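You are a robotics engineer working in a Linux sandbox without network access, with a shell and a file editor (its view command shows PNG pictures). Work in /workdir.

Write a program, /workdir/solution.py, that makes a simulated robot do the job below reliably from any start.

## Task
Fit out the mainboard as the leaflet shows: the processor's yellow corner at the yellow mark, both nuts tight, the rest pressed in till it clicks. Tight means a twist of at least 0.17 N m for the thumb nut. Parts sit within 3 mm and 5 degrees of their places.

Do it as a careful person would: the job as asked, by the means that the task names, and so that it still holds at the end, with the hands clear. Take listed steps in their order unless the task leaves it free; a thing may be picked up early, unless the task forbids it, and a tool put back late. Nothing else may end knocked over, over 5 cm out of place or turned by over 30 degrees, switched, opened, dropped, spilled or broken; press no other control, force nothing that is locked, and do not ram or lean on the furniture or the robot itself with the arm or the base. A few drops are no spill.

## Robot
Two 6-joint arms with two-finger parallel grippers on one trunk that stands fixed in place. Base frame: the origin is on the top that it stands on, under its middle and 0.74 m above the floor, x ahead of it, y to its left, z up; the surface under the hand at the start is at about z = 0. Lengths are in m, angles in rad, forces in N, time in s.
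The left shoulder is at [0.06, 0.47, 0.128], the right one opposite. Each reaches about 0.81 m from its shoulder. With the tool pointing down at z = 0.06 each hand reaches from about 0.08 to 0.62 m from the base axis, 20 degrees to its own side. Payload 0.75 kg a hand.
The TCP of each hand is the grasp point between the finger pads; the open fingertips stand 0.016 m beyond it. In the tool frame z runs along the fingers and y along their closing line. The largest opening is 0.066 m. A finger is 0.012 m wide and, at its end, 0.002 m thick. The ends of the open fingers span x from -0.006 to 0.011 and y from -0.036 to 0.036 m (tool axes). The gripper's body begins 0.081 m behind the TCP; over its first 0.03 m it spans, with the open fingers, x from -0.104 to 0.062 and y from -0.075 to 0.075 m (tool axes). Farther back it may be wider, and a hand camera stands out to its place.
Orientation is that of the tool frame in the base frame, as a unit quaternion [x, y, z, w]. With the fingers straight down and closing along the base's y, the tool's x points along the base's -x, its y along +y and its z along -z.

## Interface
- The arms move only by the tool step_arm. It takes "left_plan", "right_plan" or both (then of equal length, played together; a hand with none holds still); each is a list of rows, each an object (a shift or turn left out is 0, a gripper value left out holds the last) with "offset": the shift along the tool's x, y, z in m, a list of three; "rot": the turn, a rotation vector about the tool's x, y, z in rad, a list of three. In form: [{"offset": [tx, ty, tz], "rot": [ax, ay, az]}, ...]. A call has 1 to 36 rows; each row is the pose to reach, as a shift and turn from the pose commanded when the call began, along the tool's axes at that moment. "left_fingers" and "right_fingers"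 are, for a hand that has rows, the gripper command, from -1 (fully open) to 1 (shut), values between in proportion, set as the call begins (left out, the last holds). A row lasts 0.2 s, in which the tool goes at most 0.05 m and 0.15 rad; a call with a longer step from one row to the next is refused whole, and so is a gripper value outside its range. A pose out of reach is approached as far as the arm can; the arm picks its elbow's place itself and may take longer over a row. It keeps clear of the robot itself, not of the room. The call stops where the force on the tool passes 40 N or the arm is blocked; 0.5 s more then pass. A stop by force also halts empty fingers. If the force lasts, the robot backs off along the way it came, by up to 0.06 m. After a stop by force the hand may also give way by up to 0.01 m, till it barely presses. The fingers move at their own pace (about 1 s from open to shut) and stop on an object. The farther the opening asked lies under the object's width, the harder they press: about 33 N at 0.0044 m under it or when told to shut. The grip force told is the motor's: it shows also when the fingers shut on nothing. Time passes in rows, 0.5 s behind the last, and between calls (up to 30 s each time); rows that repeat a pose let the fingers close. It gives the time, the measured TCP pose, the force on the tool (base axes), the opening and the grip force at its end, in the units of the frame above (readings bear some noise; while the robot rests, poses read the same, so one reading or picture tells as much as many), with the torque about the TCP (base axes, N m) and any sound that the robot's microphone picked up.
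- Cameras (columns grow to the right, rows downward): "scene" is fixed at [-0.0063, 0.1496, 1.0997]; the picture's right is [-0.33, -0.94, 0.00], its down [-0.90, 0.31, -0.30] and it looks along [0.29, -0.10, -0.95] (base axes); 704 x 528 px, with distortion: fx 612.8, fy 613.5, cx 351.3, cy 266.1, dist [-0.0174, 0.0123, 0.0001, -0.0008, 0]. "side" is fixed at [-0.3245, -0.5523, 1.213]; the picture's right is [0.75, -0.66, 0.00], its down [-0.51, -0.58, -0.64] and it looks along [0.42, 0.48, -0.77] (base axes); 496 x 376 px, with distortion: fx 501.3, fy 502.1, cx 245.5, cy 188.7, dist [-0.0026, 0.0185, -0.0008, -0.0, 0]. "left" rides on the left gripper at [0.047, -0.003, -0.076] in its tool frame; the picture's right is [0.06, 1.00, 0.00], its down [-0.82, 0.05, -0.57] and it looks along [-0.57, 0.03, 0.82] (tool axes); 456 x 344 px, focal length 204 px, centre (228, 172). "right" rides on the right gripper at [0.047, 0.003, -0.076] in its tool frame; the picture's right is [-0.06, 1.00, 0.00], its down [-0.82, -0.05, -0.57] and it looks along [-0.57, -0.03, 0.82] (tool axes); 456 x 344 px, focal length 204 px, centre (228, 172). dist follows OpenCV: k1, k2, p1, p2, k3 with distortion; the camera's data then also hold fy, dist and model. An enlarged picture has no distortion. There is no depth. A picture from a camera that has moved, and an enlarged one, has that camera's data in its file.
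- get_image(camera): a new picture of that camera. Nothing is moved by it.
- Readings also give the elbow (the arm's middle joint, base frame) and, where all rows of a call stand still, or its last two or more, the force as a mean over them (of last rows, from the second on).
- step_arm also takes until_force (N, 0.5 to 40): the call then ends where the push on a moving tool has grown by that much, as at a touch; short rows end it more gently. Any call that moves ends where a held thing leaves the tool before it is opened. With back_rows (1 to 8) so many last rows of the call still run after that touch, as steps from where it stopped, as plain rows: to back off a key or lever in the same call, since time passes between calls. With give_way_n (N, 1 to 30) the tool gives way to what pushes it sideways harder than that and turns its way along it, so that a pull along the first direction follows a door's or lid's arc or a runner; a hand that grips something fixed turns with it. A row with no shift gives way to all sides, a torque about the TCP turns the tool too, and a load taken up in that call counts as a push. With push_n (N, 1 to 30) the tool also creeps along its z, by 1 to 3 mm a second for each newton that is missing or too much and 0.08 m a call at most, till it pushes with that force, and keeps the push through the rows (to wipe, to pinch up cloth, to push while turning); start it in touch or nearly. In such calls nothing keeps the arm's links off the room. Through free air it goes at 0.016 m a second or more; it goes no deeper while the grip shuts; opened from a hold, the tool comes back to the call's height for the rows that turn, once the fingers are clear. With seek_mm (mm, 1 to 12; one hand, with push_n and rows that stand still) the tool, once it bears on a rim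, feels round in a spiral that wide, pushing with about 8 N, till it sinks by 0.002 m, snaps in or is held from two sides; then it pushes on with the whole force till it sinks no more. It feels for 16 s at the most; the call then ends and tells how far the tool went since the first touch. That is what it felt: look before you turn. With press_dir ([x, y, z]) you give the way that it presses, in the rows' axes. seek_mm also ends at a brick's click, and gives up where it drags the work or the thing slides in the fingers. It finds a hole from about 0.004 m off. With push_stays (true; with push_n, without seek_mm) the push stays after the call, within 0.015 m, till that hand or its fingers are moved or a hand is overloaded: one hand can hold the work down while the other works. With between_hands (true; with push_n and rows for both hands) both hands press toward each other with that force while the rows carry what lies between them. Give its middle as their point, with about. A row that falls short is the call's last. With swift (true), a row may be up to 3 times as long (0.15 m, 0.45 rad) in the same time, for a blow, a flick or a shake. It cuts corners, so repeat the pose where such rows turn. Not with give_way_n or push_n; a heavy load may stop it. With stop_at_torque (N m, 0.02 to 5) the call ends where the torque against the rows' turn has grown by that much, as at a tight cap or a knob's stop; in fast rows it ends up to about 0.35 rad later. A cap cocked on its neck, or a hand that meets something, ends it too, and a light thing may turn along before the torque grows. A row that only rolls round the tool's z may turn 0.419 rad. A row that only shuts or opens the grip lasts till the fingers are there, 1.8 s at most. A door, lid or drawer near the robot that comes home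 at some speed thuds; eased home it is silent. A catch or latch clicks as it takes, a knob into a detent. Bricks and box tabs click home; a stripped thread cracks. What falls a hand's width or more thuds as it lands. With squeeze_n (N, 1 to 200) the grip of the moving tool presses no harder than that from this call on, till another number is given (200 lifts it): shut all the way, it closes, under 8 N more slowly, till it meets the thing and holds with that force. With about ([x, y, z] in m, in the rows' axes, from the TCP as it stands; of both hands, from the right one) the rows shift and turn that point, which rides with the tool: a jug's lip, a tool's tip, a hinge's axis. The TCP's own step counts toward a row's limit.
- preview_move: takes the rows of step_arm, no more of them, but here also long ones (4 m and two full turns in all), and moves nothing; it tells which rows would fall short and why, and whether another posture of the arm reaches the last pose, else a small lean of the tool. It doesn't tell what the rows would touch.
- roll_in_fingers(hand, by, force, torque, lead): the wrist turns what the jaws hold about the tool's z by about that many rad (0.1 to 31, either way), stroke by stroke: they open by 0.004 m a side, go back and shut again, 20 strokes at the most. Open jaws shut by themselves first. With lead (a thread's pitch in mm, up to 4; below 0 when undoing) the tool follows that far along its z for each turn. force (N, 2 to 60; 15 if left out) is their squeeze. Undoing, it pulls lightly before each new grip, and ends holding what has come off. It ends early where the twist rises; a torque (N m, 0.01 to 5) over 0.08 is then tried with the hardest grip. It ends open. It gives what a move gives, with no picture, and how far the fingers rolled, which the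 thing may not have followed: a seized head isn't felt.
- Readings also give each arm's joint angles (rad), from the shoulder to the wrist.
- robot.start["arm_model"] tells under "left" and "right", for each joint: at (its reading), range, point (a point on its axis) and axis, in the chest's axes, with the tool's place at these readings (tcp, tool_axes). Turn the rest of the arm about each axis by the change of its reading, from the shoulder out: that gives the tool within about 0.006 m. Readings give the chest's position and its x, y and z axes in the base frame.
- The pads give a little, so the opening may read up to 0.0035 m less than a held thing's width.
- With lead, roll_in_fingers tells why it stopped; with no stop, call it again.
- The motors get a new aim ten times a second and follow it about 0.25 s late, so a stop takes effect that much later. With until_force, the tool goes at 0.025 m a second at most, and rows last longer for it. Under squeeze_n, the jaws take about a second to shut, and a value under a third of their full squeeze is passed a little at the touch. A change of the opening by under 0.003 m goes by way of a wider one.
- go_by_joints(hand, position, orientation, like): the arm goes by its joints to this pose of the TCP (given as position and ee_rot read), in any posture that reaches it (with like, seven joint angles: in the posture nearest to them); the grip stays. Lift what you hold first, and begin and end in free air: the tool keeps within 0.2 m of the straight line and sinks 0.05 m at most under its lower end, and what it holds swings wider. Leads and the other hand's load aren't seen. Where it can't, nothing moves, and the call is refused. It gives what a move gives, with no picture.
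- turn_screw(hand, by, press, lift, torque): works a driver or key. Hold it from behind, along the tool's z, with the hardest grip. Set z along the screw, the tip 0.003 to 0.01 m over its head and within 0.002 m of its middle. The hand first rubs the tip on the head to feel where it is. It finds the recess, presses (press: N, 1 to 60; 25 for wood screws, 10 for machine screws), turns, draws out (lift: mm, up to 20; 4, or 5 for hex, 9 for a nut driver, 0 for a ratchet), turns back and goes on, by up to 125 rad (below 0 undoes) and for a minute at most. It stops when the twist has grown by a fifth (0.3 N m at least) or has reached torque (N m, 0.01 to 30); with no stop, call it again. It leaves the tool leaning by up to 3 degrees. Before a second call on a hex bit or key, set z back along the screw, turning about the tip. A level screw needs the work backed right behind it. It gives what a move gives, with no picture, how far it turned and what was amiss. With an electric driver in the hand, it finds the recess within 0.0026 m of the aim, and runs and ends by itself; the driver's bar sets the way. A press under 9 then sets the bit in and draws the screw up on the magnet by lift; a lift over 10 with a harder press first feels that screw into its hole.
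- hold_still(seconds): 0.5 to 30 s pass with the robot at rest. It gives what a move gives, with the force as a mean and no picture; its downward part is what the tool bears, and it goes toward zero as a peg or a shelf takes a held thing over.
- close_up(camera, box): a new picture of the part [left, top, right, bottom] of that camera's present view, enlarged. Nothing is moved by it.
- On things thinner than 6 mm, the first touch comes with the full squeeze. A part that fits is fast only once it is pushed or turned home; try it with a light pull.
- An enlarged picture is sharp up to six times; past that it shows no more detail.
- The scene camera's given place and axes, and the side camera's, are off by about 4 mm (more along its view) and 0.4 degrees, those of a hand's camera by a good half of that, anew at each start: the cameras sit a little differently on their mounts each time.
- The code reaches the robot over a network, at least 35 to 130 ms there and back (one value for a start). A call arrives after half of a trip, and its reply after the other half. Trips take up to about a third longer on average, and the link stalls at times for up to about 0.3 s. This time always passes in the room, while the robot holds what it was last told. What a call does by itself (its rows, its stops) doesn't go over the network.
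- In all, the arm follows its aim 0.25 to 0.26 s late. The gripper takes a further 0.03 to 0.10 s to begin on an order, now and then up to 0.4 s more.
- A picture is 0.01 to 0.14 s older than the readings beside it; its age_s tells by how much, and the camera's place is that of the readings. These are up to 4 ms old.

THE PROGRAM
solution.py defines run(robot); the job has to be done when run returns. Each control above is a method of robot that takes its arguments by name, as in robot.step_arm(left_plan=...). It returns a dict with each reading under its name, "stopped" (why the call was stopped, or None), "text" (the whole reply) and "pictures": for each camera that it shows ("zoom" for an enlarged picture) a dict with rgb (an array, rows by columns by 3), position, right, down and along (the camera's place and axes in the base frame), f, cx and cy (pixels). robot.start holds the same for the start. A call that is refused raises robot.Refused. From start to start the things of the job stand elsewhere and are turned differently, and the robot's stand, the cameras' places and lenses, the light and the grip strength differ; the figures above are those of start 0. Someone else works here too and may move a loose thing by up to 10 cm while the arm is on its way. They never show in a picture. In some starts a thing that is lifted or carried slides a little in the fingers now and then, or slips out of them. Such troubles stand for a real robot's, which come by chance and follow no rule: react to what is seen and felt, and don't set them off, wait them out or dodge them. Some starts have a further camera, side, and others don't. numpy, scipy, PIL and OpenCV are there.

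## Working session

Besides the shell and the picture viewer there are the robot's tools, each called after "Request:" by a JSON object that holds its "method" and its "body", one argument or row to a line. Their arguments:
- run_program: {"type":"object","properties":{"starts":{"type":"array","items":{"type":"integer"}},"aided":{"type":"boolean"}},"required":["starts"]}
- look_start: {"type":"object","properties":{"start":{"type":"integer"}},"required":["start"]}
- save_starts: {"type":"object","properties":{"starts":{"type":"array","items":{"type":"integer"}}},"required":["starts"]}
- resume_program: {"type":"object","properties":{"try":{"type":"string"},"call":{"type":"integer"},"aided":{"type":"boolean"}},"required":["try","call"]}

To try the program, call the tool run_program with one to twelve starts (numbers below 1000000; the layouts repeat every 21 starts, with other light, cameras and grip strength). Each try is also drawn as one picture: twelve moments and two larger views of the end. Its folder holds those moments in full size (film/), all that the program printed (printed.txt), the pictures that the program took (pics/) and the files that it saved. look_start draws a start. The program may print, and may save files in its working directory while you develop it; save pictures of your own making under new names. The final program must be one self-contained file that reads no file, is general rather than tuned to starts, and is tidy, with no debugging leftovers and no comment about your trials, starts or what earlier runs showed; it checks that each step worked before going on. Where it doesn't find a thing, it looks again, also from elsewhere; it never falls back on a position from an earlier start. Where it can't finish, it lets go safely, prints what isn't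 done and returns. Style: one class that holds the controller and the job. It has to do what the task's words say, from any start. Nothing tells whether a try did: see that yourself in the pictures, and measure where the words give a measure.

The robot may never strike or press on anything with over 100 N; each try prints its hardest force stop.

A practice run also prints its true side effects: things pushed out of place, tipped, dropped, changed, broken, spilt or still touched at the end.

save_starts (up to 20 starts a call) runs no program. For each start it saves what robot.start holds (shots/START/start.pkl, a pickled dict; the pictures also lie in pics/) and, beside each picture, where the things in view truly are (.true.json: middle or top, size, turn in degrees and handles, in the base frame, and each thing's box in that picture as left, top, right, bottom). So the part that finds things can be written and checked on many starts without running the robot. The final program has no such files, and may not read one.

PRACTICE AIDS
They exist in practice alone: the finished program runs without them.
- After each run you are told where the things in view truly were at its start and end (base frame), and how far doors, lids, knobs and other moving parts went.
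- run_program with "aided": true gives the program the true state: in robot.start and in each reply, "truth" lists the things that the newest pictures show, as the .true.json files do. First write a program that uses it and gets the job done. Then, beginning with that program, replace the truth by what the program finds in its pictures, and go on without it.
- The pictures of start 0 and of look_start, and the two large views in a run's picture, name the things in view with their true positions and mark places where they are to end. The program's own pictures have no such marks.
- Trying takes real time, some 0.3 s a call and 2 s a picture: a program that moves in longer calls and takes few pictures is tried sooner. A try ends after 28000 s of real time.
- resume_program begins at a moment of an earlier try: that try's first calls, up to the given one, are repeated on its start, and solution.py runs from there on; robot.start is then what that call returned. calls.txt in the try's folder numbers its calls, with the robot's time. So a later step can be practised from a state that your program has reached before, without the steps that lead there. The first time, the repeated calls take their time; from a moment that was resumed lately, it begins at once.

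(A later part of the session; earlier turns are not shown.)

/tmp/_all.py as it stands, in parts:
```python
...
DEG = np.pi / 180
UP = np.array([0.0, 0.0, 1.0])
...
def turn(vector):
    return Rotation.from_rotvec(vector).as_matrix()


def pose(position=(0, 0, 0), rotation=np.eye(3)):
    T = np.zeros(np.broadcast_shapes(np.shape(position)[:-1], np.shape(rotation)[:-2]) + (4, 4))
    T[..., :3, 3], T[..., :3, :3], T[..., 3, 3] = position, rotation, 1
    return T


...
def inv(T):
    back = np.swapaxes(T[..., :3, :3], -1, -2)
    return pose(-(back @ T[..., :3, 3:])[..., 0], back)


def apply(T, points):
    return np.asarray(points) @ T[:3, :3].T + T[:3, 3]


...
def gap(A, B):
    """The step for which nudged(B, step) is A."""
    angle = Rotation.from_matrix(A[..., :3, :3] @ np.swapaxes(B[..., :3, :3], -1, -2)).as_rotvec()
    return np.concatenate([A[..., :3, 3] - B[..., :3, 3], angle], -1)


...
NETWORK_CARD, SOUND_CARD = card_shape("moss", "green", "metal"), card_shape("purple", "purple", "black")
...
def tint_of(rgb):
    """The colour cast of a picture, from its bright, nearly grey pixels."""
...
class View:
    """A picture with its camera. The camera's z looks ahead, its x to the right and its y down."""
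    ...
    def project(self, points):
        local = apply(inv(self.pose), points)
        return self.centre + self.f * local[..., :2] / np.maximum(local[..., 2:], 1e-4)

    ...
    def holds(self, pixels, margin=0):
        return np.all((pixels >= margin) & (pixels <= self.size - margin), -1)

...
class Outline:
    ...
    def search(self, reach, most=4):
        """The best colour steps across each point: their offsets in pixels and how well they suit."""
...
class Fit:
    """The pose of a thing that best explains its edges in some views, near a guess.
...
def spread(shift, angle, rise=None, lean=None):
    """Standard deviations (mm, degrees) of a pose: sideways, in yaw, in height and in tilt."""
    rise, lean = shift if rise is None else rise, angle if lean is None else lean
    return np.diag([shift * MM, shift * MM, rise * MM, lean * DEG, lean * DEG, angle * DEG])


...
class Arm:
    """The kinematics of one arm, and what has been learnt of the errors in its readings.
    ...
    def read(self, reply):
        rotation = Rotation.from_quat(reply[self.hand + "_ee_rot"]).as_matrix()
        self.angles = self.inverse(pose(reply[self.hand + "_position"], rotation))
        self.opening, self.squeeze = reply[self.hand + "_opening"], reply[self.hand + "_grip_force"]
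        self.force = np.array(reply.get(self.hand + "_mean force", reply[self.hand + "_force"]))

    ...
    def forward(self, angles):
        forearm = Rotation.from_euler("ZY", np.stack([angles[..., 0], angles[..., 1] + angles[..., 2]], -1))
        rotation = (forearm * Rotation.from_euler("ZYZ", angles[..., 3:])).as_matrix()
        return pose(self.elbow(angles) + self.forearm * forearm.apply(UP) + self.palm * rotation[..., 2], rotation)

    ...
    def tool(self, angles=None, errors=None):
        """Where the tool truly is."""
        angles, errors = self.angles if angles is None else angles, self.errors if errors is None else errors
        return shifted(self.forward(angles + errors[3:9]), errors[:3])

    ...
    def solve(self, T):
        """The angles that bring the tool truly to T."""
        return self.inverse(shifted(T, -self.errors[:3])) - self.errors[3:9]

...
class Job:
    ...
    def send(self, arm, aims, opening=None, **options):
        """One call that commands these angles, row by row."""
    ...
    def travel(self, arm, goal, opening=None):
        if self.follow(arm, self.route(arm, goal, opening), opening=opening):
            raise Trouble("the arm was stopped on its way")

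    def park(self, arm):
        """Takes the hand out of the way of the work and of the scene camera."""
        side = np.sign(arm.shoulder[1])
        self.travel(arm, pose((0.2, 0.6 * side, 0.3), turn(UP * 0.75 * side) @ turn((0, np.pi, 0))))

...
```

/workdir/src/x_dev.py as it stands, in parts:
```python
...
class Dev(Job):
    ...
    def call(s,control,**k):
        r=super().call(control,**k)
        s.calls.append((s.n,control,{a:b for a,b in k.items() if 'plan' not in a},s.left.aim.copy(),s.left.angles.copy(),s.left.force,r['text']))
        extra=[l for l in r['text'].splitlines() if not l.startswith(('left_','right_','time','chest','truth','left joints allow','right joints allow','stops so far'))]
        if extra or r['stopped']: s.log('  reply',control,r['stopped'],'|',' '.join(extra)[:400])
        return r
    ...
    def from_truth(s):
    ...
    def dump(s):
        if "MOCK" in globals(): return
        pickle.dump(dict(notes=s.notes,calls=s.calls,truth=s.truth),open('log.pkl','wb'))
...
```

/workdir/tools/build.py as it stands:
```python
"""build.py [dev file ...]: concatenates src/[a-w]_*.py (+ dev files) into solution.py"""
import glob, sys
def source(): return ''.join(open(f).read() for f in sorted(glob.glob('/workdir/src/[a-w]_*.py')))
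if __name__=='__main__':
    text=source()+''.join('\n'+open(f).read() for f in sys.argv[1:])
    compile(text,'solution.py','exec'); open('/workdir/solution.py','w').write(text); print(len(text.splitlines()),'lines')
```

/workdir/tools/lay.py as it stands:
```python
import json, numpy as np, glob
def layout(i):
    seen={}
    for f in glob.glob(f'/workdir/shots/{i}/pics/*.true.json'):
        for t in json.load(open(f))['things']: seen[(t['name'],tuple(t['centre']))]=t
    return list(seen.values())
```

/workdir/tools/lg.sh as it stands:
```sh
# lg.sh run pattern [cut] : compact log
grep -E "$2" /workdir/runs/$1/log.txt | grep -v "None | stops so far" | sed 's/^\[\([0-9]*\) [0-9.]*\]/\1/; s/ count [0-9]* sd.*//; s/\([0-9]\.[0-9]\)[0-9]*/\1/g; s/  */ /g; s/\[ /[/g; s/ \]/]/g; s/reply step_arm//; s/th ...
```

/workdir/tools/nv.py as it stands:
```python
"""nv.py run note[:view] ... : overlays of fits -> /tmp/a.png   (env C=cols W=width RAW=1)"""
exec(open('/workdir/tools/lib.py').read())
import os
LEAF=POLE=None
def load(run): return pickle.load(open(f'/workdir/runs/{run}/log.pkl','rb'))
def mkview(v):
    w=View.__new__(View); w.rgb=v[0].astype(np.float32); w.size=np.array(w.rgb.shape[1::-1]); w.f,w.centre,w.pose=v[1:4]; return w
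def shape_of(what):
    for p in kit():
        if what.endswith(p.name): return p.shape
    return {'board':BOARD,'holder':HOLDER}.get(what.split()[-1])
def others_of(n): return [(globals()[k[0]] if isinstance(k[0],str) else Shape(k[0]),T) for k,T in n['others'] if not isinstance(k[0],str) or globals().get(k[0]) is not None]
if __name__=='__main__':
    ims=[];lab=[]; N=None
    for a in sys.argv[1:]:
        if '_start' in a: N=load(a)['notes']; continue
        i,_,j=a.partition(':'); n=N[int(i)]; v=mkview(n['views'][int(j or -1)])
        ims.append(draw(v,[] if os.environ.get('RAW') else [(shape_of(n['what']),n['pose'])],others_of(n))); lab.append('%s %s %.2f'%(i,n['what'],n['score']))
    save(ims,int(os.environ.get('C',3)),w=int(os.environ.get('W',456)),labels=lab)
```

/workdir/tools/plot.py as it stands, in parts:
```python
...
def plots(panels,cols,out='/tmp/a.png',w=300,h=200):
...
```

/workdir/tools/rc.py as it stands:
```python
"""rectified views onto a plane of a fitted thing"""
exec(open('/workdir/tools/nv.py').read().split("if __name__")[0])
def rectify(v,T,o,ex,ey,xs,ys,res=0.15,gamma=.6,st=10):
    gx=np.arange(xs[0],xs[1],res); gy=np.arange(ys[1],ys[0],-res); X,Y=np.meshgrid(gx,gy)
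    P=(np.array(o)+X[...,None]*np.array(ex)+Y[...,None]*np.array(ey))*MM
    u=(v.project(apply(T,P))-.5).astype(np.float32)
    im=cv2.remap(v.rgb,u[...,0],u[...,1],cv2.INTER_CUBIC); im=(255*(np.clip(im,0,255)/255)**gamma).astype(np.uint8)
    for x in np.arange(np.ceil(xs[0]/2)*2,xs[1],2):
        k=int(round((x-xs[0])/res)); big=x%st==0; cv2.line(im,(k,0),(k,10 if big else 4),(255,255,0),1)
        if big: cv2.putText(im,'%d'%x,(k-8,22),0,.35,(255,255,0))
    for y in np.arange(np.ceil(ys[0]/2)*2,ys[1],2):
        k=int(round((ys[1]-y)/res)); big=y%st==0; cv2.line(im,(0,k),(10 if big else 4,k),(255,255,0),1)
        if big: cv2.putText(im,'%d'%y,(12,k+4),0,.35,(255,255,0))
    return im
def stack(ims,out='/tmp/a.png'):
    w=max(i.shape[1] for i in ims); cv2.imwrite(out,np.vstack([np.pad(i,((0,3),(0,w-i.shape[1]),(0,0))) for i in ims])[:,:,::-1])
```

View /tmp/a.png

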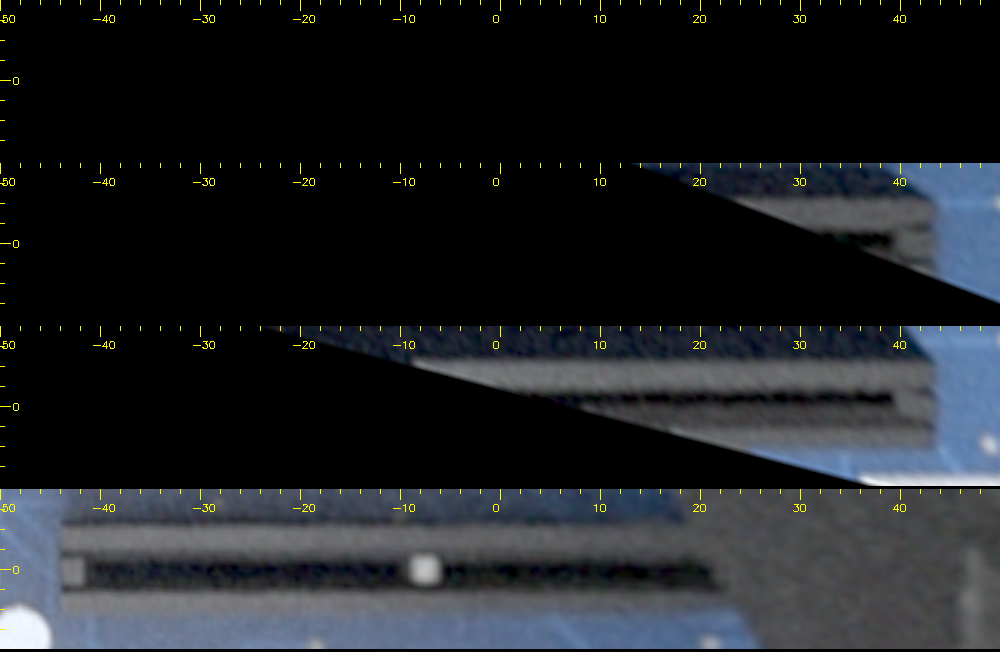

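```bash
cd /workdir && sed -n 1,57p tools/parts.py | cut -c1-220 | head -40; ls /tmp/*.py /tmp/*.pkl | tr '\n' ' '
```

```text
from pm import *
def G_(p): return type('g',(),p)
P['cpu']=dict(w=38,t=1.5,l=31,h=6,a=15,b=9)
def cpu(p):
    g=G_(p); return Shape([block(0,0,g.w,g.w,0,g.t,'moss'),block(0,0,g.l,g.l,g.t,g.h,'metal'),prism([(-g.a,-g.a),(-g.a+g.b,-g.a),(-g.a,-g.a+g.b)],g.h,g.h+.05,'yellow')])
REST=Shape([block(0,0,32,24,-14,0,'copper')])
P['cooler']=dict(w=52,d=52,z0=1,z1=6,z2=33,ew=20,el=104,e0=1.5,e1=4,hy=43,hr=3.3,pp=20,pr=1.6,ph=42.5)
def cooler(p):
    g=G_(p); s=[block(0,0,g.w,g.d,g.z0,g.z1,'copper'),block(0,0,g.w,g.d,g.z1,g.z2,'metal'),block(0,0,g.ew,g.el,g.e0,g.e1,'metal')]
    s+=[disc(0,a*g.hy,g.hr,g.e1,g.e1+.05,'metal',12) for a in SIDES]
    s+=[disc(a*g.pp,b*g.pp,g.pr,g.z2,g.ph,'metal',8) for a in SIDES for b in SIDES]
    return Shape(s)
P['nut']=dict(r=12,z0=5,z1=16,br=7,hr=2.7)
def nut(p):
    g=G_(p); return Shape([disc(0,0,g.r,g.z0,g.z1,'gold',24),disc(0,0,g.br,0,g.z0,'gold'),disc(0,0,g.hr,g.z1,g.z1+.05,'bore',12)])
P['fan']=dict(w=50,h=15,hp=20,hr=2.2,r=8,rz=14.5)
def fan(p):
    g=G_(p); return Shape([block(0,0,g.w,g.w,0,g.h,'black'),disc(0,0,g.r,g.h,g.h+.1,'orange')]+[disc(a*g.hp,b*g.hp,g.hr,g.h,g.h+.05,'navy',10) for a in SIDES for b in SIDES])
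P['beeper']=dict(r=7,h=12.3,wr=4.5,wh=13,hr=1)
def beeper(p):
    g=G_(p); return Shape([disc(0,0,g.r,0,g.h,'black',20),disc(0,0,g.wr,g.h,g.wh,'white/black'),disc(0,0,g.hr,g.wh,g.wh+.05,'black',8)])
P['sink']=dict(w=28,d=28,z0=2,z1=4,h=17,p=3.8,t=1.4)
def sink(p):
    g=G_(p); return Shape([block(0,0,g.w,g.d,0,g.z0,'black'),block(0,0,g.w,g.d,g.z0,g.z1,'gold')]+[block((k-3.5)*g.p,0,g.t,g.d,g.z1,g.h,'gold') for k in range(8)])
P['ram']=dict(t=7,l=133,z0=7,h=36,w0=-60,w1=-47,r0=20,rp=7,rw=2,rz=28)
def ram(p):
    g=G_(p); return Shape([block(0,0,g.t,g.l,g.z0,g.h,'red'),slab(-g.t/2-.1,g.t/2+.1,g.w0,g.w1,g.z0+.3,g.h+.1,'white')]+[block(0,g.r0+k*g.rp,g.t+.4,g.rw,g.rz,g.h+.2,'black') for k in range(6)])
P['stick']=dict(w=18,t=8,z0=12,h=47)
def stick(p):
    g=G_(p); return Shape([block(0,0,g.w,g.t,g.z0,g.h,'yellow')])
P['card']=dict(t=1.6,x0=-46,x1=47,z0=6,z1=50,s0=-24,s1=45,sa=7,sb=49,st=10,bx0=-47,bx1=-46,bw=18,b0=8,b1=56,p0=18,p1=33,px=-30,pt=10,t0=-38,t1=-10,t2=-7,t3=43)
def card(p,c='green'):
    g=G_(p); pc,bc=('moss','metal') if c=='green' else('purple','black')
    return Shape([slab(g.x0,g.x1,-g.t/2,g.t/2,g.z0,g.z1,pc),slab(g.s0,g.s1,-g.st/2,g.st/2,g.sa,g.sb,c),slab(g.bx0,g.bx1,-g.bw/2,g.bw/2,g.b0,g.b1,'metal'),
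      slab(g.bx1,g.px,-g.pt/2,g.pt/2,g.p0,g.p1,bc),slab(g.t0,g.t1,-g.t/2,g.t/2,0,g.z0,'gold'),slab(g.t2,g.t3,-g.t/2,g.t/2,0,g.z0,'gold')])
P['holder']=dict(w=120,d=224,h=16,c1=-60,c2=-92,cl=85,cw=3,cx=0)
def holder(p):
    g=G_(p); return Shape([block(0,0,g.w,g.d,0,g.h,'foam')]+[block(g.cx,y,g.cl,g.cw,g.h,g.h+.05,'navy') for y in(g.c1,g.c2)])
def card_pose(t,sg=1):
    R=turn(UP*t['yaw']*DEG)@turn([sg*t['tilt']*DEG,0,0]); return pose(np.array(t['centre'])-R@[0,0,.028],R)
/tmp/G.pkl /tmp/G2.pkl /tmp/G3.pkl /tmp/G4.pkl /tmp/H.pkl /tmp/_all.py /tmp/a.py /tmp/b1.py /tmp/b2.py /tmp/b3.py /tmp/b4.py /tmp/c1.py /tmp/c2.py /tmp/c3.py /tmp/c4.py /tmp/cal0.pkl /tmp/cal12.pkl /tmp/cal3.pkl /tmp/cal7.pkl /tmp/f1.py /tmp/m.py /tmp/p0.py /tmp/p1.py /tmp/p2.py /tmp/p3.py /tmp/q.py /tmp/t.py /tmp/t1.py /tmp/t2.py /tmp/t3.py /tmp/w.pkl /tmp/x1.py 
```

```bash
cd /workdir && cat > /tmp/t.py <<'EOF'
exec(open('/workdir/tools/rc.py').read())
from lay import layout
ims=[]
for run,st in (('007_start3',3),('007_start12',12)):
  S=pickle.load(open(f'runs/{run}/shots.pkl','rb'))
  for t in layout(st):
    if 'card' not in t['name'] or 'holder' in t['name']: continue
    R=turn(UP*t['yaw']*DEG)@turn([t['tilt']*DEG,0,0]); T=pose(np.array(t['centre'])-R@[0,0,.028],R)
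    sh=NETWORK_CARD if 'net' in t['name'] else SOUND_CARD
    for k,x in enumerate(S):
        if x[2]!='p': continue
        v=View(x[3],tint_of(S[0][3]['rgb']))
        if not v.holds(v.project(apply(T,sh.middle)),20): continue
        f=Fit([v],sh,T,spread(12,4,8,4),(),3000); f=Fit([v],sh,f.pose,spread(3,3),(),500)
        e=apply(inv(f.pose),v.pose[:3,3])*1e3
        print(run,t['name'],t['tilt'],k,'%.2f'%f.score,e,v.f)
        if f.score>.45 and abs(e[1])>80: ims.append(rectify(v,f.pose,(0,.6*np.sign(e[1]),0),(1,0,0),(0,0,1),(-52,52),(-4,14),.1))
stack(ims[:6])
EOF
OMP_NUM_THREADS=1 PYTHONPATH=tools python3 /tmp/t.py | cut -c1-150
```

```text
Traceback (most recent call last):
  File "/tmp/t.py", line 1, in <module>
    exec(open('/workdir/tools/rc.py').read())
    ~~~~^^^^^^^^^^^^^^^^^^^^^^^^^^^^^^^^^^^^^
  File "<string>", line 2, in <module>
  File "<string>", line 2, in <module>
  File "<string>", line 2, in <module>
  File "/tmp/_all.py", line 4, in <module>
    import cv2
ModuleNotFoundError: No module named 'cv2'
```

View /tmp/a.png

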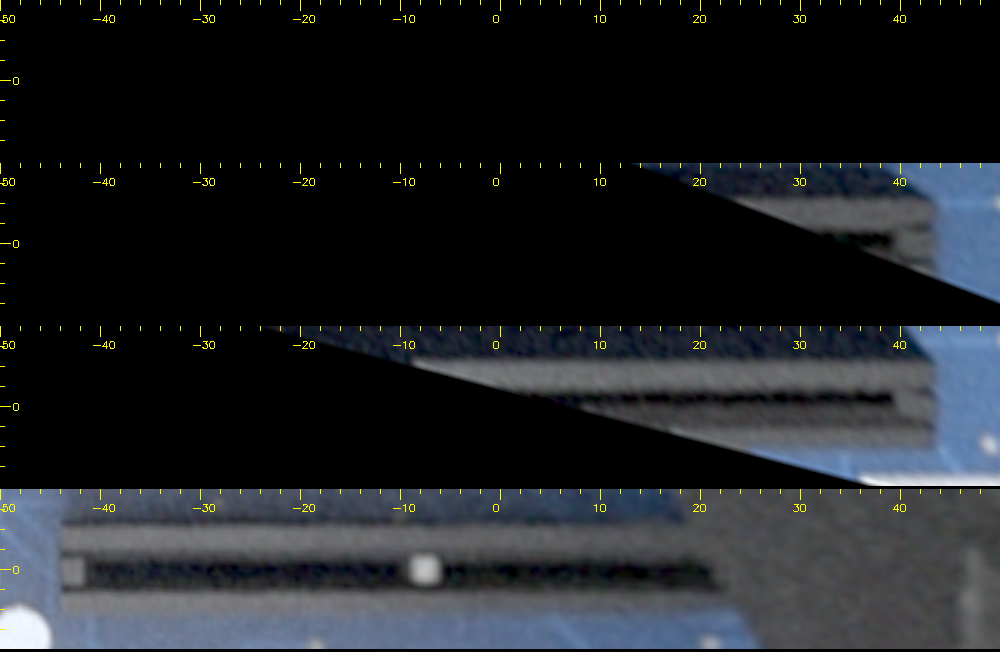

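```bash
cd /workdir && sed -i 's/^from lay import layout/sys.path.insert(0,"tools"); from lay import layout/' /tmp/t.py && OMP_NUM_THREADS=1 python3 /tmp/t.py | cut -c1-150
```

```text
007_start3 sound card 90 54 0.54 [ 75.99 136.07 -80.59] 433.0
007_start12 network card 90 50 0.84 [-138.58  127.32   18.09] 433.1
007_start12 sound card 0 44 0.04 [-142.03  149.36  121.98] 306.0
007_start12 sound card 0 52 0.47 [-123.23    4.28  143.71] 433.1
```

View /tmp/a.png

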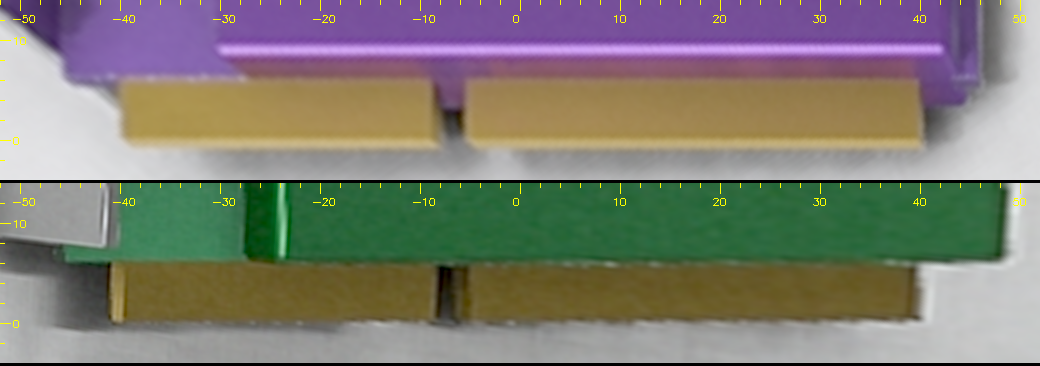

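```bash
cd /workdir; for r in 015_start0 015_start4 016_start0 016_start3; do echo $r; grep -E "=====|felt|seek|spiral|rim|sank|snap" runs/$r/log.txt | cut -c1-330 | head -14; done
```

```text
015_start0
    try: experiment(s)
  File "solution.py", line 976, in experiment
015_start4
    try: experiment(s)
  File "solution.py", line 976, in experiment
016_start0
[19 26.9] ===== processor tilt 0.0
[41 72.6] seek [ 2.47  0.52  3.22  0.54 -1.33  0.41] [-0.25  1.77  9.52] 0.0362
[48 78.2] ===== cooler tilt 0.0
[56 91.3] ===== beeper tilt 0.0
[79 133.4]   reply step_arm stopped in row 3 (left hand): it sank and bears again, or is held from two sides; the commanded pose is now the measured one | the left tool went since the first touch: [-0.0028, 0.0014, -0.0051] heard: snap stopped in row 3 (left hand): it sank and bears again, or is held from two sides; the commande
[79 133.4] seek [ 0.55 -0.44  1.48 -0.29  0.6  -0.69] [ 0.4  -0.64  9.76] 0.0128
[86 139.7] ===== fan tilt 0.0
[92 149.4] ===== first memory module tilt 23.999999999999975
[94 154.3] ===== second memory module tilt 6.000000000000086
[94 154.3] ===== heat sink tilt 0.0
[94 154.3] ===== boot stick tilt 23.999999999999975
016_start3
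[19 35.2] ===== processor tilt 0.0
[41 81.3] seek [-0.64  0.32  3.5   0.76 -0.61  0.48] [-1.05 -0.12  9.33] 0.0364
[48 86.7] ===== cooler tilt 0.0
[70 130.7] seek [ 4.6   5.05 21.55  2.04 -1.76  0.21] [0.1  0.15 7.51] 0.0515
[77 135.5] ===== fan tilt 0.0
[98 181.0] seek [ -2.61  -2.02 -33.64   1.69   1.45   1.64] [-0.41 -0.25  8.31] 0.0488
[105 186.0] ===== first memory module tilt 29.999999999999993
[105 186.0] ===== second memory module tilt 17.999999999999986
```

```bash
cd /workdir && for r in 017_start9 017_start12; do echo $r; bash tools/lg.sh $r '====|TRY|DOWN|snap|SEATED' 100 | awk '/=====/{p=($0~/memory|card|stick/)} p' | head -60; done
```

```text
017_start9
174 ===== first memory module tilt 0.0
198 TRY [1.8 -1.1 10.1] -> [0.6 -0.2 5.8 0.2 -0.4 0.1] [0.4 1.5 9.4]
200 TRY [-0.7 1.0 8.1] -> [1.2 2.4 5.7 0.0 -0.3 -0.3] [-1.3 0.2 8.3]
202 TRY [0.2 0.3 8.7] -> [3.4 0.7 6.3 0.1 -0.6 0.0] [1.0 0.4 7.8]
204 TRY [-1.7 -0. 10.0] -> [-1.6 -0.1 6.3 0.1 -0.3 -0.0] [-0.7 2.3 8.7]
206 TRY [-0.4 -0.1 10.7] -> [0.4 0.1 6.1 -0.0 0.0 -0.0] [-0.3 1.4 6.7]
208 TRY [-1.3 1.1 10.4] -> [-0.0 0.6 5.8 0.0 -0.7 -0.0] [0.2 -1.5 5.3]
212 DOWN [0.1 0.1 9.1 -0.0 -0.1 0.1]
213 DOWN 3.0 [3.1 1.2 6.5 0.2 -0.6 0.0] [1.0 -0.2 7.1]
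214 DOWN 0.0 [3.4 1.2 6.5 0.2 -0.8 -0.0] [-0.6 1.3 14.8]
215 DOWN -3.0 [3.6 1.1 6.1 0.1 -0.9 -0.0] [-1.0 3.3 19.6]
216 DOWN -6.0 [4.3 1.2 6.0 0.2 -1.1 -0.0] [-2.2 5.3 26.6]
217 DOWN -10.0 [5.2 1.8 6.1 0.4 -1.4 -0.0] [-3.4 7.9 32.4]
218 DOWN -14.0 [6.2 2.0 -0.8 0.4 -1.5 0.0] [-1.9 4.7 27.0]
219 DOWN -19.0 [7.4 2.0 -1.5 0.4 -1.9 -0.1] [-2.6 6.9 32.9]
220 DOWN -24.0 [8.6 2.6 -6.1 0.5 -2.1 -0.1] [-3.4 8.3 33.0]
226 SEATED first memory module [0.9 2.4 -0.5 -0.3 0.5 0.0]
226 ===== second memory module tilt 0.0
249 TRY [-2.6 -0.3 8.6] -> [-0.0 0.1 5.7 0.0 -0.3 -0.0] [0.1 -0.1 6.5]
251 TRY [-2.2 -0.7 8.0] -> [0.0 -0.1 5.9 0.0 0.0 0.0] [-1.8 4.5 3.7]
253 TRY [-0.5 -1.7 10.2] -> [4.0 -0.7 5.8 0.1 -0.4 0.1] [1.2 -1.2 3.4]
255 TRY [1.1 -0.6 10.4] -> [3.1 0.2 6.1 0.1 -0.5 -0.1] [-0.2 -1.4 3.2]
257 TRY [0.7 1.6 10.2] -> [2.5 1.9 5.7 -0.0 -0.5 0.0] [0.8 -1.0 2.0]
259 TRY [-0.1 1.1 10.2] -> [1.8 1.4 5.8 0.0 -0.3 0.1] [0.1 -0.9 2.2]
268 DOWN [1.4 -0.6 9.2 -0.0 -0.3 0.0]
269 DOWN 3.0 [0.5 -0.7 5.3 -0.0 -0.1 -0.0] [-0.2 -0.3 6.3]
270 DOWN 0.0 [0.5 -0.7 4.6 -0.0 -0.2 0.0] [-0.4 1.0 10.6]
271 DOWN -3.0 [0.5 -0.5 3.8 0.0 -0.4 0.0] [-1.0 2.1 15.9]
272 DOWN -6.0 [0.6 -0.7 2.8 0.0 -0.5 -0.1] [-2.2 5.1 19.3]
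273 DOWN -10.0 [0.7 -0.5 2.2 0.0 -0.5 -0.1] [-3.7 7.1 24.5]
274  None | heard: snap stops so far: 1, the hardest at 46 N
274 DOWN -14.0 [1.0 -0.5 -0.3 0.1 -0.6 -0.1] [-3.3 7.6 27.5]
280 SEATED second memory module [-0.3 -0.7 1.2 0.3 0.2 -0.]
313 ===== boot stick tilt 0.0
336 TRY [-0.7 0.3 13.9] -> [-0.5 0.3 11.2 0.0 -0.5 -0.3] [0.5 1.1 9.9]
338 TRY [-1.0 0.6 13.0] -> [-0.6 0.4 12. -0.0 -0. -0.4] [-2.3 8.5 5.9]
340 TRY [-0.2 0.2 15.0] -> [0.4 0.6 12.2 -0.0 -0.1 -0.1] [-1.2 3.9 8.9]
342 TRY [0.1 0.7 12.6] -> [0.3 0.7 11.9 -0.4 -0.2 -0.1] [-0.6 -0.8 6.7]
344 TRY [0.6 0.3 15.0] -> [1.8 0.7 13.1 -0.1 -0.0 -0.1] [-3.4 6.4 7.5]
346 TRY [2.9 1.1 18.3] -> [7.9 -1.2 16.8 0.2 -1.8 0.2] [1.6 0.2 7.2]
355 DOWN [0.6 0.3 17.3 0.1 -0.2 -0.0]
356 DOWN 8.0 [2. 0.2 17.0 0.0 -0.5 -0.0] [-0.9 5.1 37.1]
357 DOWN 2.5 [6.0 0.0 15.0 -0. -1.6 -0.0] [-0.5 4.0 39.2]
358 DOWN -3.0 [8.4 0.0 14.3 -0. -2.2 -0.1] [-0.7 1.1 1.]
359 DOWN -6.0 [11.3 -0.0 13.4 -0.0 -3.1 0.3] [-0.0 1.5 25.1]
360 DOWN -10.0 [13.8 -0.1 13.2 -0.0 -3.6 -0.1] [-0.1 2.0 26.5]
361 DOWN -14.0 [17.4 -0.3 12.4 -0.1 -4.4 -0.1] [0. 1.1 28.5]
367 SEATED boot stick [0.0 -0.3 -2.6 -0.8 -0.2 -1.1]
017_start12
200 ===== first memory module tilt 29.9
224 TRY [-0.3 0.7 7.3] -> [0.0 0.8 6.3 0.0 -0.2 0.1] [0.8 -0.0 4.2]
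226 TRY [0.6 0.2 10.0] -> [1.5 1.3 5.8 -0.0 0.1 0.1] [0.5 -2.3 4.6]
228 TRY [-0.5 1.3 6.7] -> [0.0 0.7 6.7 0.1 0.1 0.1] [-1.9 3.6 1.9]
230 TRY [-0.7 2.4 8.2] -> [-0.4 2.2 6.1 0.0 -0.2 0.1] [3.7 -3.7 1.9]
232 TRY [-0.5 -0.8 11.2] -> [0.2 -2.0 5.1 -0.3 -0.2 -0.2] [-2.5 2.9 3.6]
234 TRY [0.0 -1.9 5.0] -> [1.3 4.9 6.2 -0.1 0.0 -0.0] [6.0 -8.1 -0.1]
241 DOWN [-0.3 -0.3 9.4 -0.0 -0.0 -0.1]
242 DOWN 3.0 [-0.0 -0.8 6.0 -0.1 -0.0 -0.2] [0. -2.4 5.9]
243 DOWN 0.0 [-0.0 -0.6 5.1 -0.0 -0.3 -0.2] [1.4 -3.8 9.7]
244 DOWN -3.0 [-0.0 -0.6 4.9 0.1 -0.4 -0.2] [1.7 -4.6 12.6]
245 DOWN -6.0 [-0.0 -0.6 4.6 0.0 -0.5 -0.2] [1.4 -4.4 15.8]
246 DOWN -10.0 [-0.0 -0.6 4.4 -0.0 -0.8 -0.1] [0.4 -2.7 19.1]
247 DOWN -14.0 [0.3 -0.8 3.6 -0.1 -0.8 -0.1] [-2.5 -0.4 20.9]
248 DOWN -19.0 [0.2 -0.9 1.7 -0.1 -1.1 -0.2] [-2. -2.5 24.4]
249 DOWN -24.0 [0.2 -1.6 -1.0 -0.3 -1.1 -0.2] [-4.5 0.6 25.1]
255 SEATED first memory module [0.1 -0.6 2.1 1.6 -0.0 -0.1]
255 ===== second memory module tilt 12.0
```

```bash
cd /workdir && cat > /tmp/t.py <<'EOF'
exec(open('/workdir/tools/nv.py').read().split("if __name__")[0])
import re
A=Arm('left',pickle.load(open('shots/4/start.pkl','rb')))
def jac(q): 
    T=A.forward(q); return np.stack([gap(A.forward(q+1e-6*e),T) for e in np.eye(6)],-1)/1e-6
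X=[];Y=[]
for run in('017_start4','017_start9','017_start12'):
    C=load(run)['calls']; rows=[]
    for n,ctl,k,aim,q,F,text in C:
        m=re.search(r'left_torque: \[([^\]]*)\]',text); f=re.search(r'left_force: \[([^\]]*)\]',text)
        w=np.r_[eval(f.group(1)),eval(m.group(1))]; rows.append((n,aim-q,jac(q).T@w,w,q,'stopped' in text))
    for a,b in zip(rows,rows[1:]):
        if b[0]==a[0]+1 and a[3][2]>9 and b[3][2]>9 and not b[5]: X.append(b[1]-a[1]); Y.append(b[2]-a[2])
X=np.array(X);Y=np.array(Y); print(len(X))
for j in range(6):
    k=-(X[:,j]@Y[:,j])/(X[:,j]@X[:,j]); k2=-(Y[:,j]@Y[:,j])/(X[:,j]@Y[:,j]); print(j,'k %.1f %.1f'%(k,k2),'sdx %.1f mrad'%(X[:,j].std()*1e3),'res %.2f'%(Y[:,j]+k*X[:,j]).std())
print(C[30][-1][:1500])
EOF
OMP_NUM_THREADS=1 python3 /tmp/t.py | cut -c1-300
```

```text
57
0 k -4.7 -7467.7 sdx 1.5 mrad res 0.29
1 k 216.6 298.1 sdx 4.1 mrad res 0.85
2 k 139.0 415.4 sdx 2.5 mrad res 0.64
3 k 11.7 345.1 sdx 2.1 mrad res 0.14
4 k 78.4 106.6 sdx 5.0 mrad res 0.28
5 k 2.1 115.2 sdx 3.0 mrad res 0.05
time: 71.8
left_position: [0.332, 0.1693, 0.0391]
left_ee_rot: [0.023, 0.999, 0.034, 0.001]
left_force: [0.2, 1.7, 15.4]
left_mean force: [-1.15, 1.11, 14.81]
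left_torque: [0.26, 0.15, 0.06]
left_opening: 0.0365
left_grip_force: 24.8
left_joint angles: [0.859, 0.342, 0.0, 1.761, -0.052, 1.089, 0.838]
left_elbow: [0.1629, 0.3509, 0.3909]
right_position: [0.198, -0.5972, 0.3015]
right_ee_rot: [0.37, 0.929, -0.004, 0.005]
right_force: [-0.1, 0.0, 0.4]
right_mean force: [-0.07, -0.44, -0.04]
right_torque: [-0.03, 0.01, 0.02]
right_opening: 0.066
right_grip_force: 0.1
right_joint angles: [-0.742, -0.536, 0.0, 1.819, -0.003, 1.848, 0.014]
right_elbow: [-0.0149, -0.401, 0.416]
left joints allow a turn about the tool's z of: [3.84, -2.094]
chest position: [-0.0, 0.0, 0.1279]
chest axes: [[1.0, 0.0, 0.0002], [0.0, 1.0, 0.0001], [-0.0002, -0.0001, 1.0]]
```

```bash
cd /workdir && cat tools/plot.py && cat > /tmp/x2.py <<'EOF'
def experiment(s):
    s.from_truth(); a=s.left; rnd=np.random.RandomState(1)
    s.park(s.right)
    s.travel(a,pose((.3,.15,.09),turn(UP*-.3)@turn((0,np.pi,0))))
    r=s.call('go_by_joints',hand='left',position=list(a.tool()[:3,3]),orientation=list(Rotation.from_matrix(a.tool()[:3,:3]).as_quat())); 
    base=a.angles.copy(); a.aim=a.solve(a.tool()); out=[]
    s.call('hold_still',seconds=1)
    def go(d,rows=1,tag=0):
        s.send(a,[base+d]*rows); out.append((tag,s.t,d.copy(),a.angles-base,np.r_[s.last['left_force'],s.last['left_torque']]))
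    sc=np.array([1,1.6,1.3,1,1,1])
    for v in np.r_[0:16,16:-16:-1,-16:0]: go(v*1e-3*sc)
    d=np.zeros(6)
    for k in range(50):
        d=.6*d+rnd.randn(6)*6e-3*sc; go(d,2,1)
        if k%5==0: go(d,2,2)
    pickle.dump((base,out),open('servo.pkl','wb'))
EOF
python3 tools/build.py src/x_dev.py /tmp/x2.py
```

```text
import numpy as np, cv2
def plots(panels,cols,out='/tmp/a.png',w=300,h=200):
    ims=[]
    for title,series in panels:
        im=np.full((h,w,3),255,np.uint8); X=np.concatenate([s[0] for s in series]); Y=np.concatenate([s[1] for s in series])
        x0,x1,y0,y1=X.min(),X.max()+1e-9,Y.min(),Y.max()+1e-9
        for s,c in zip(series,[(200,0,0),(0,0,220),(0,150,0),(0,0,0),(200,0,200),(0,160,200)]*3):
            pts=[(int(8+(x-x0)/(x1-x0)*(w-16)),int(h-8-(y-y0)/(y1-y0)*(h-36))) for x,y in zip(s[0],s[1])]
            for p in pts: cv2.circle(im,p,2,c,-1)
            if len(s)>2: cv2.polylines(im,[np.array(pts)],False,c)
        cv2.putText(im,title,(3,11),0,.4,(0,0,0)); cv2.putText(im,'x %.3g..%.3g y %.3g..%.3g'%(x0,x1,y0,y1),(3,23),0,.4,(0,0,0)); cv2.rectangle(im,(0,0),(w-1,h-1),(150,150,150)); ims.append(im)
    while len(ims)%cols: ims.append(ims[0]*0)
    cv2.imwrite(out,np.vstack([np.hstack(ims[i:i+cols]) for i in range(0,len(ims),cols)]))
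1002 lines
```

Request:
{"method": "run_program", "body": {
  "starts": [4],
  "aided": true
}}

```text
start 4: the program ran to its end; ended at 126 s after 128 calls; force stops 0; side effects: none; picture: runs/018_start4/film.png
truly, at the start (base frame, m): mainboard test rig middle [0.269, 0.185, 0.026], turned -89.0 degrees; processor middle [0.285, 0.343, 0.017], turned -80.0 degrees; processor cooler middle [0.297, 0.481, 0.021], turned -97.0 degrees; thumb nut middle [0.473, 0.323, 0.008], turned -121.0 degrees; thumb nut middle [0.434, 0.432, 0.008], turned 133.0 degrees; cooler fan middle [0.525, 0.468, 0.008], turned 151.0 degrees; memory module middle [0.388, 0.02, 0.028], turned -96.0 degrees; memory module middle [0.384, -0.02, 0.028], turned -96.0 degrees; network card middle [0.296, 0.0, 0.038], turned -96.0 degrees; sound card middle [0.393, -0.106, 0.006], turned -180.0 degrees; chip heat sink middle [0.419, 0.348, 0.008], turned 28.0 degrees; boot stick middle [0.38, -0.055, 0.029], turned -96.0 degrees; beeper middle [0.072, 0.245, 0.007], turned 167.0 degrees; card holder middle [0.355, -0.007, 0.008], turned -96.0 degrees; ball top middle [0.334, -0.145, 0.016], turned -96.0 degrees; small orange button middle [0.395, -0.185, 0.015], turned -90.0 degrees
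truly, at the end (base frame, m): mainboard test rig middle [0.269, 0.185, 0.026], turned -89.0 degrees; processor middle [0.285, 0.343, 0.017], turned -80.0 degrees; processor cooler middle [0.297, 0.481, 0.021], turned -97.0 degrees; thumb nut middle [0.473, 0.323, 0.008], turned -121.0 degrees; thumb nut middle [0.434, 0.432, 0.008], turned 133.0 degrees; cooler fan middle [0.525, 0.468, 0.008], turned 151.0 degrees; memory module middle [0.388, 0.02, 0.028], turned -96.0 degrees; memory module middle [0.384, -0.02, 0.028], turned -96.0 degrees; network card middle [0.296, 0.0, 0.038], turned -96.0 degrees; sound card middle [0.393, -0.106, 0.006], turned -180.0 degrees; chip heat sink middle [0.419, 0.348, 0.008], turned 28.0 degrees; boot stick middle [0.38, -0.055, 0.029], turned -96.0 degrees; beeper middle [0.072, 0.245, 0.007], turned 167.0 degrees; card holder middle [0.355, -0.007, 0.008], turned -96.0 degrees; processor rest middle [0.285, 0.343, 0.007], turned -80.0 degrees; ball top middle [0.334, -0.145, 0.016], turned -96.0 degrees
```

```bash
cd /workdir && cat > /tmp/t.py <<'EOF'
exec(open('/workdir/tools/nv.py').read().split("if __name__")[0])
sys.path.insert(0,'tools'); from plot import plots
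base,out=pickle.load(open('runs/018_start4/servo.pkl','rb'))
A=Arm('left',pickle.load(open('shots/4/start.pkl','rb')))
def jac(q): 
    T=A.forward(q); return np.stack([gap(A.forward(q+1e-6*e),T) for e in np.eye(6)],-1)/1e-6
tag=np.array([o[0] for o in out]); D=np.array([o[2] for o in out])*1e3; Q=np.array([o[3] for o in out])*1e3; W=np.array([o[4] for o in out])@jac(base)
P=[]
for j in range(6): m=tag==0; P.append(('j%d stair'%(j+1),[(np.arange(m.sum()),D[m,j]+(Q-D)[m,j].mean(),1),(np.arange(m.sum()),Q[m,j],1)]))
for j in range(6):
    m=np.flatnonzero(tag==1); e=(D[m,j]-Q[m-1,j]); P.append(('j%d  x: cmd-qold, y: q-cmd'%(j+1),[(e,(Q-D)[m,j])]))
    k=np.polyfit((D-Q)[:,j]*1e-3,W[:,j],1); print(j,k,np.corrcoef((D-Q)[:,j],W[:,j])[0,1], 'creep',np.abs(Q[tag==2,j]-Q[np.flatnonzero(tag==2)-1,j]).round(1))
plots(P,3,w=420,h=230)
EOF
OMP_NUM_THREADS=1 python3 /tmp/t.py | cut -c1-200
```

```text
0 [-23.02  -0.07] -0.4329326995948646 creep [0.2 0.3 0.5 0.5 0.  0.6 0.  0.2 0.2 0.2]
1 [-65.93  -0.61] -0.8384293411176108 creep [0.1 0.2 0.8 1.2 0.4 0.4 0.1 0.  0.1 0.1]
2 [-119.33   -0.82] -0.7765329354025534 creep [0.5 1.  0.8 1.  0.6 0.6 0.9 0.7 0.5 0.7]
3 [-25.52   0.03] -0.4359746370257706 creep [0.  0.  1.5 0.  0.  1.5 0.  0.  0.  0. ]
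4 [ 8.44 -0.11] 0.06161414518221087 creep [0.4 0.8 1.4 2.6 0.2 1.6 0.8 0.7 0.4 0.7]
5 [-8.96 -0.03] -0.7368820508557274 creep [1.8 0.3 1.1 0.5 0.  1.3 0.  0.2 0.2 0.2]
```

View /tmp/a.png

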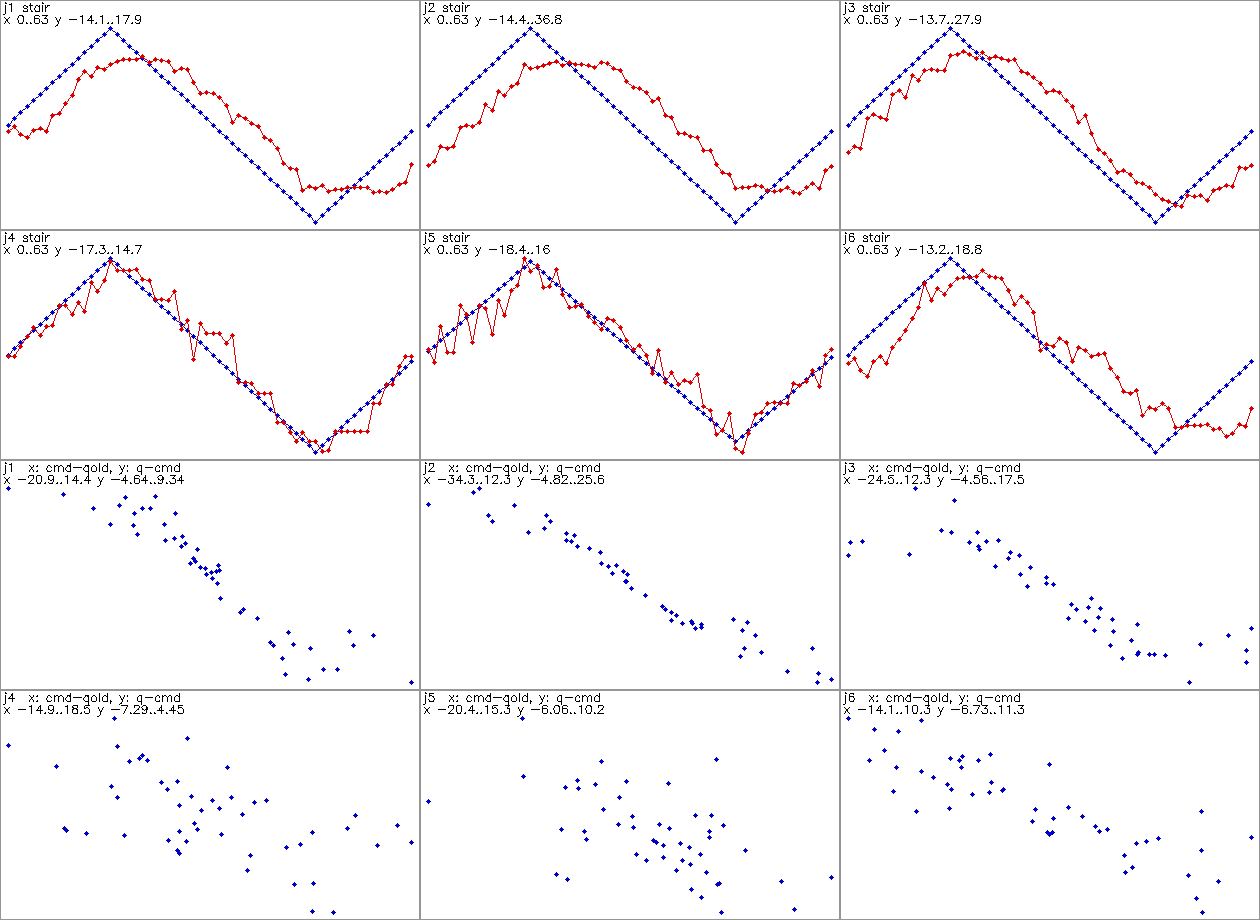

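```bash
cd /workdir && cat > /tmp/x2.py <<'EOF'
def experiment(s):
    s.from_truth(); a=s.left; rnd=np.random.RandomState(1)
    s.park(s.right)
    s.travel(a,pose((.3,.15,.09),turn(UP*-.3)@turn((0,np.pi,0))))
    r=s.call('go_by_joints',hand='left',position=list(a.tool()[:3,3]),orientation=list(Rotation.from_matrix(a.tool()[:3,:3]).as_quat())); 
    base=a.angles.copy(); a.aim=a.solve(a.tool()); out=[]
    s.call('hold_still',seconds=1)
    def go(d,rows=1,tag=0,**k):
        s.send(a,[base+d]*rows,**k); out.append((tag,s.t,d.copy(),a.angles-base,np.r_[s.last['left_force'],s.last['left_torque']]))
    E=np.eye(6)
    for k in range(16): go(E[1]*.02*(-1)**k,1,0)
    for k in range(12): go(E[1]*.0*(-1)**k,1,1)
    for k in range(12): go(E[1]*.0005*(-1)**k,1,2)
    for k in range(12): go(E[1]*.00005*(-1)**k,1,3)
    for k in range(12): go(E[1]*.02*(-1)**k,8,4)
    for k in range(12): go(E[1]*.02*(-1)**k,1,5,until_force=30)
    for k in range(12): go(E[1]*.02*(-1)**k,1,6,swift=True)
    pickle.dump((base,out),open('servo.pkl','wb'))
EOF
python3 tools/build.py src/x_dev.py /tmp/x2.py
cat > /tmp/t.py <<'EOF'
exec(open('/workdir/tools/nv.py').read().split("if __name__")[0])
sys.path.insert(0,'tools'); from plot import plots
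base,out=pickle.load(open(sys.argv[1]+'/servo.pkl','rb'))
tag=np.array([o[0] for o in out]); D=np.array([o[2] for o in out])*1e3; Q=np.array([o[3] for o in out])*1e3
plots([('j%d'%(j+1),[(np.flatnonzero(tag==t),Q[tag==t,j],1) for t in np.unique(tag)]) for j in range(6)],2,w=560,h=200)
for t in np.unique(tag): print(t,Q[tag==t].std(0))
EOF
```

```text
1004 lines
```

Request:
{"method": "run_program", "body": {
  "starts": [4],
  "aided": true
}}

```text
start 4: the program ran to its end; ended at 107 s after 92 calls; force stops 0; side effects: none; picture: runs/019_start4/film.png
truly, at the start (base frame, m): mainboard test rig middle [0.269, 0.185, 0.026], turned -89.0 degrees; processor middle [0.285, 0.343, 0.017], turned -80.0 degrees; processor cooler middle [0.297, 0.481, 0.021], turned -97.0 degrees; thumb nut middle [0.473, 0.323, 0.008], turned -121.0 degrees; thumb nut middle [0.434, 0.432, 0.008], turned 133.0 degrees; cooler fan middle [0.525, 0.468, 0.008], turned 151.0 degrees; memory module middle [0.388, 0.02, 0.028], turned -96.0 degrees; memory module middle [0.384, -0.02, 0.028], turned -96.0 degrees; network card middle [0.296, 0.0, 0.038], turned -96.0 degrees; sound card middle [0.393, -0.106, 0.006], turned -180.0 degrees; chip heat sink middle [0.419, 0.348, 0.008], turned 28.0 degrees; boot stick middle [0.38, -0.055, 0.029], turned -96.0 degrees; beeper middle [0.072, 0.245, 0.007], turned 167.0 degrees; card holder middle [0.355, -0.007, 0.008], turned -96.0 degrees; ball top middle [0.334, -0.145, 0.016], turned -96.0 degrees; small orange button middle [0.395, -0.185, 0.015], turned -90.0 degrees
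truly, at the end (base frame, m): mainboard test rig middle [0.269, 0.185, 0.026], turned -89.0 degrees; processor middle [0.285, 0.343, 0.017], turned -80.0 degrees; processor cooler middle [0.297, 0.481, 0.021], turned -97.0 degrees; thumb nut middle [0.473, 0.323, 0.008], turned -121.0 degrees; thumb nut middle [0.434, 0.432, 0.008], turned 133.0 degrees; cooler fan middle [0.525, 0.468, 0.008], turned 151.0 degrees; memory module middle [0.388, 0.02, 0.028], turned -96.0 degrees; memory module middle [0.384, -0.02, 0.028], turned -96.0 degrees; network card middle [0.296, 0.0, 0.038], turned -96.0 degrees; sound card middle [0.393, -0.106, 0.006], turned -180.0 degrees; chip heat sink middle [0.419, 0.348, 0.008], turned 28.0 degrees; boot stick middle [0.38, -0.055, 0.029], turned -96.0 degrees; beeper middle [0.072, 0.245, 0.007], turned 167.0 degrees; card holder middle [0.355, -0.007, 0.008], turned -96.0 degrees; processor rest middle [0.285, 0.343, 0.007], turned -80.0 degrees; ball top middle [0.334, -0.145, 0.016], turned -96.0 degrees
```

```bash
cd /workdir && OMP_NUM_THREADS=1 python3 /tmp/t.py runs/019_start4
```

```text
0 [0.6  7.47 1.78 1.57 3.02 1.08]
1 [0.42 0.6  0.67 0.77 0.79 0.73]
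2 [0.42 0.27 1.01 0.66 1.81 0.69]
3 [0.09 0.18 0.66 0.   0.5  0.09]
4 [0.52 9.5  1.38 1.59 2.69 1.66]
5 [0.5  7.74 1.57 1.33 2.74 0.85]
6 [0.65 8.49 1.62 1.67 2.3  1.58]
```

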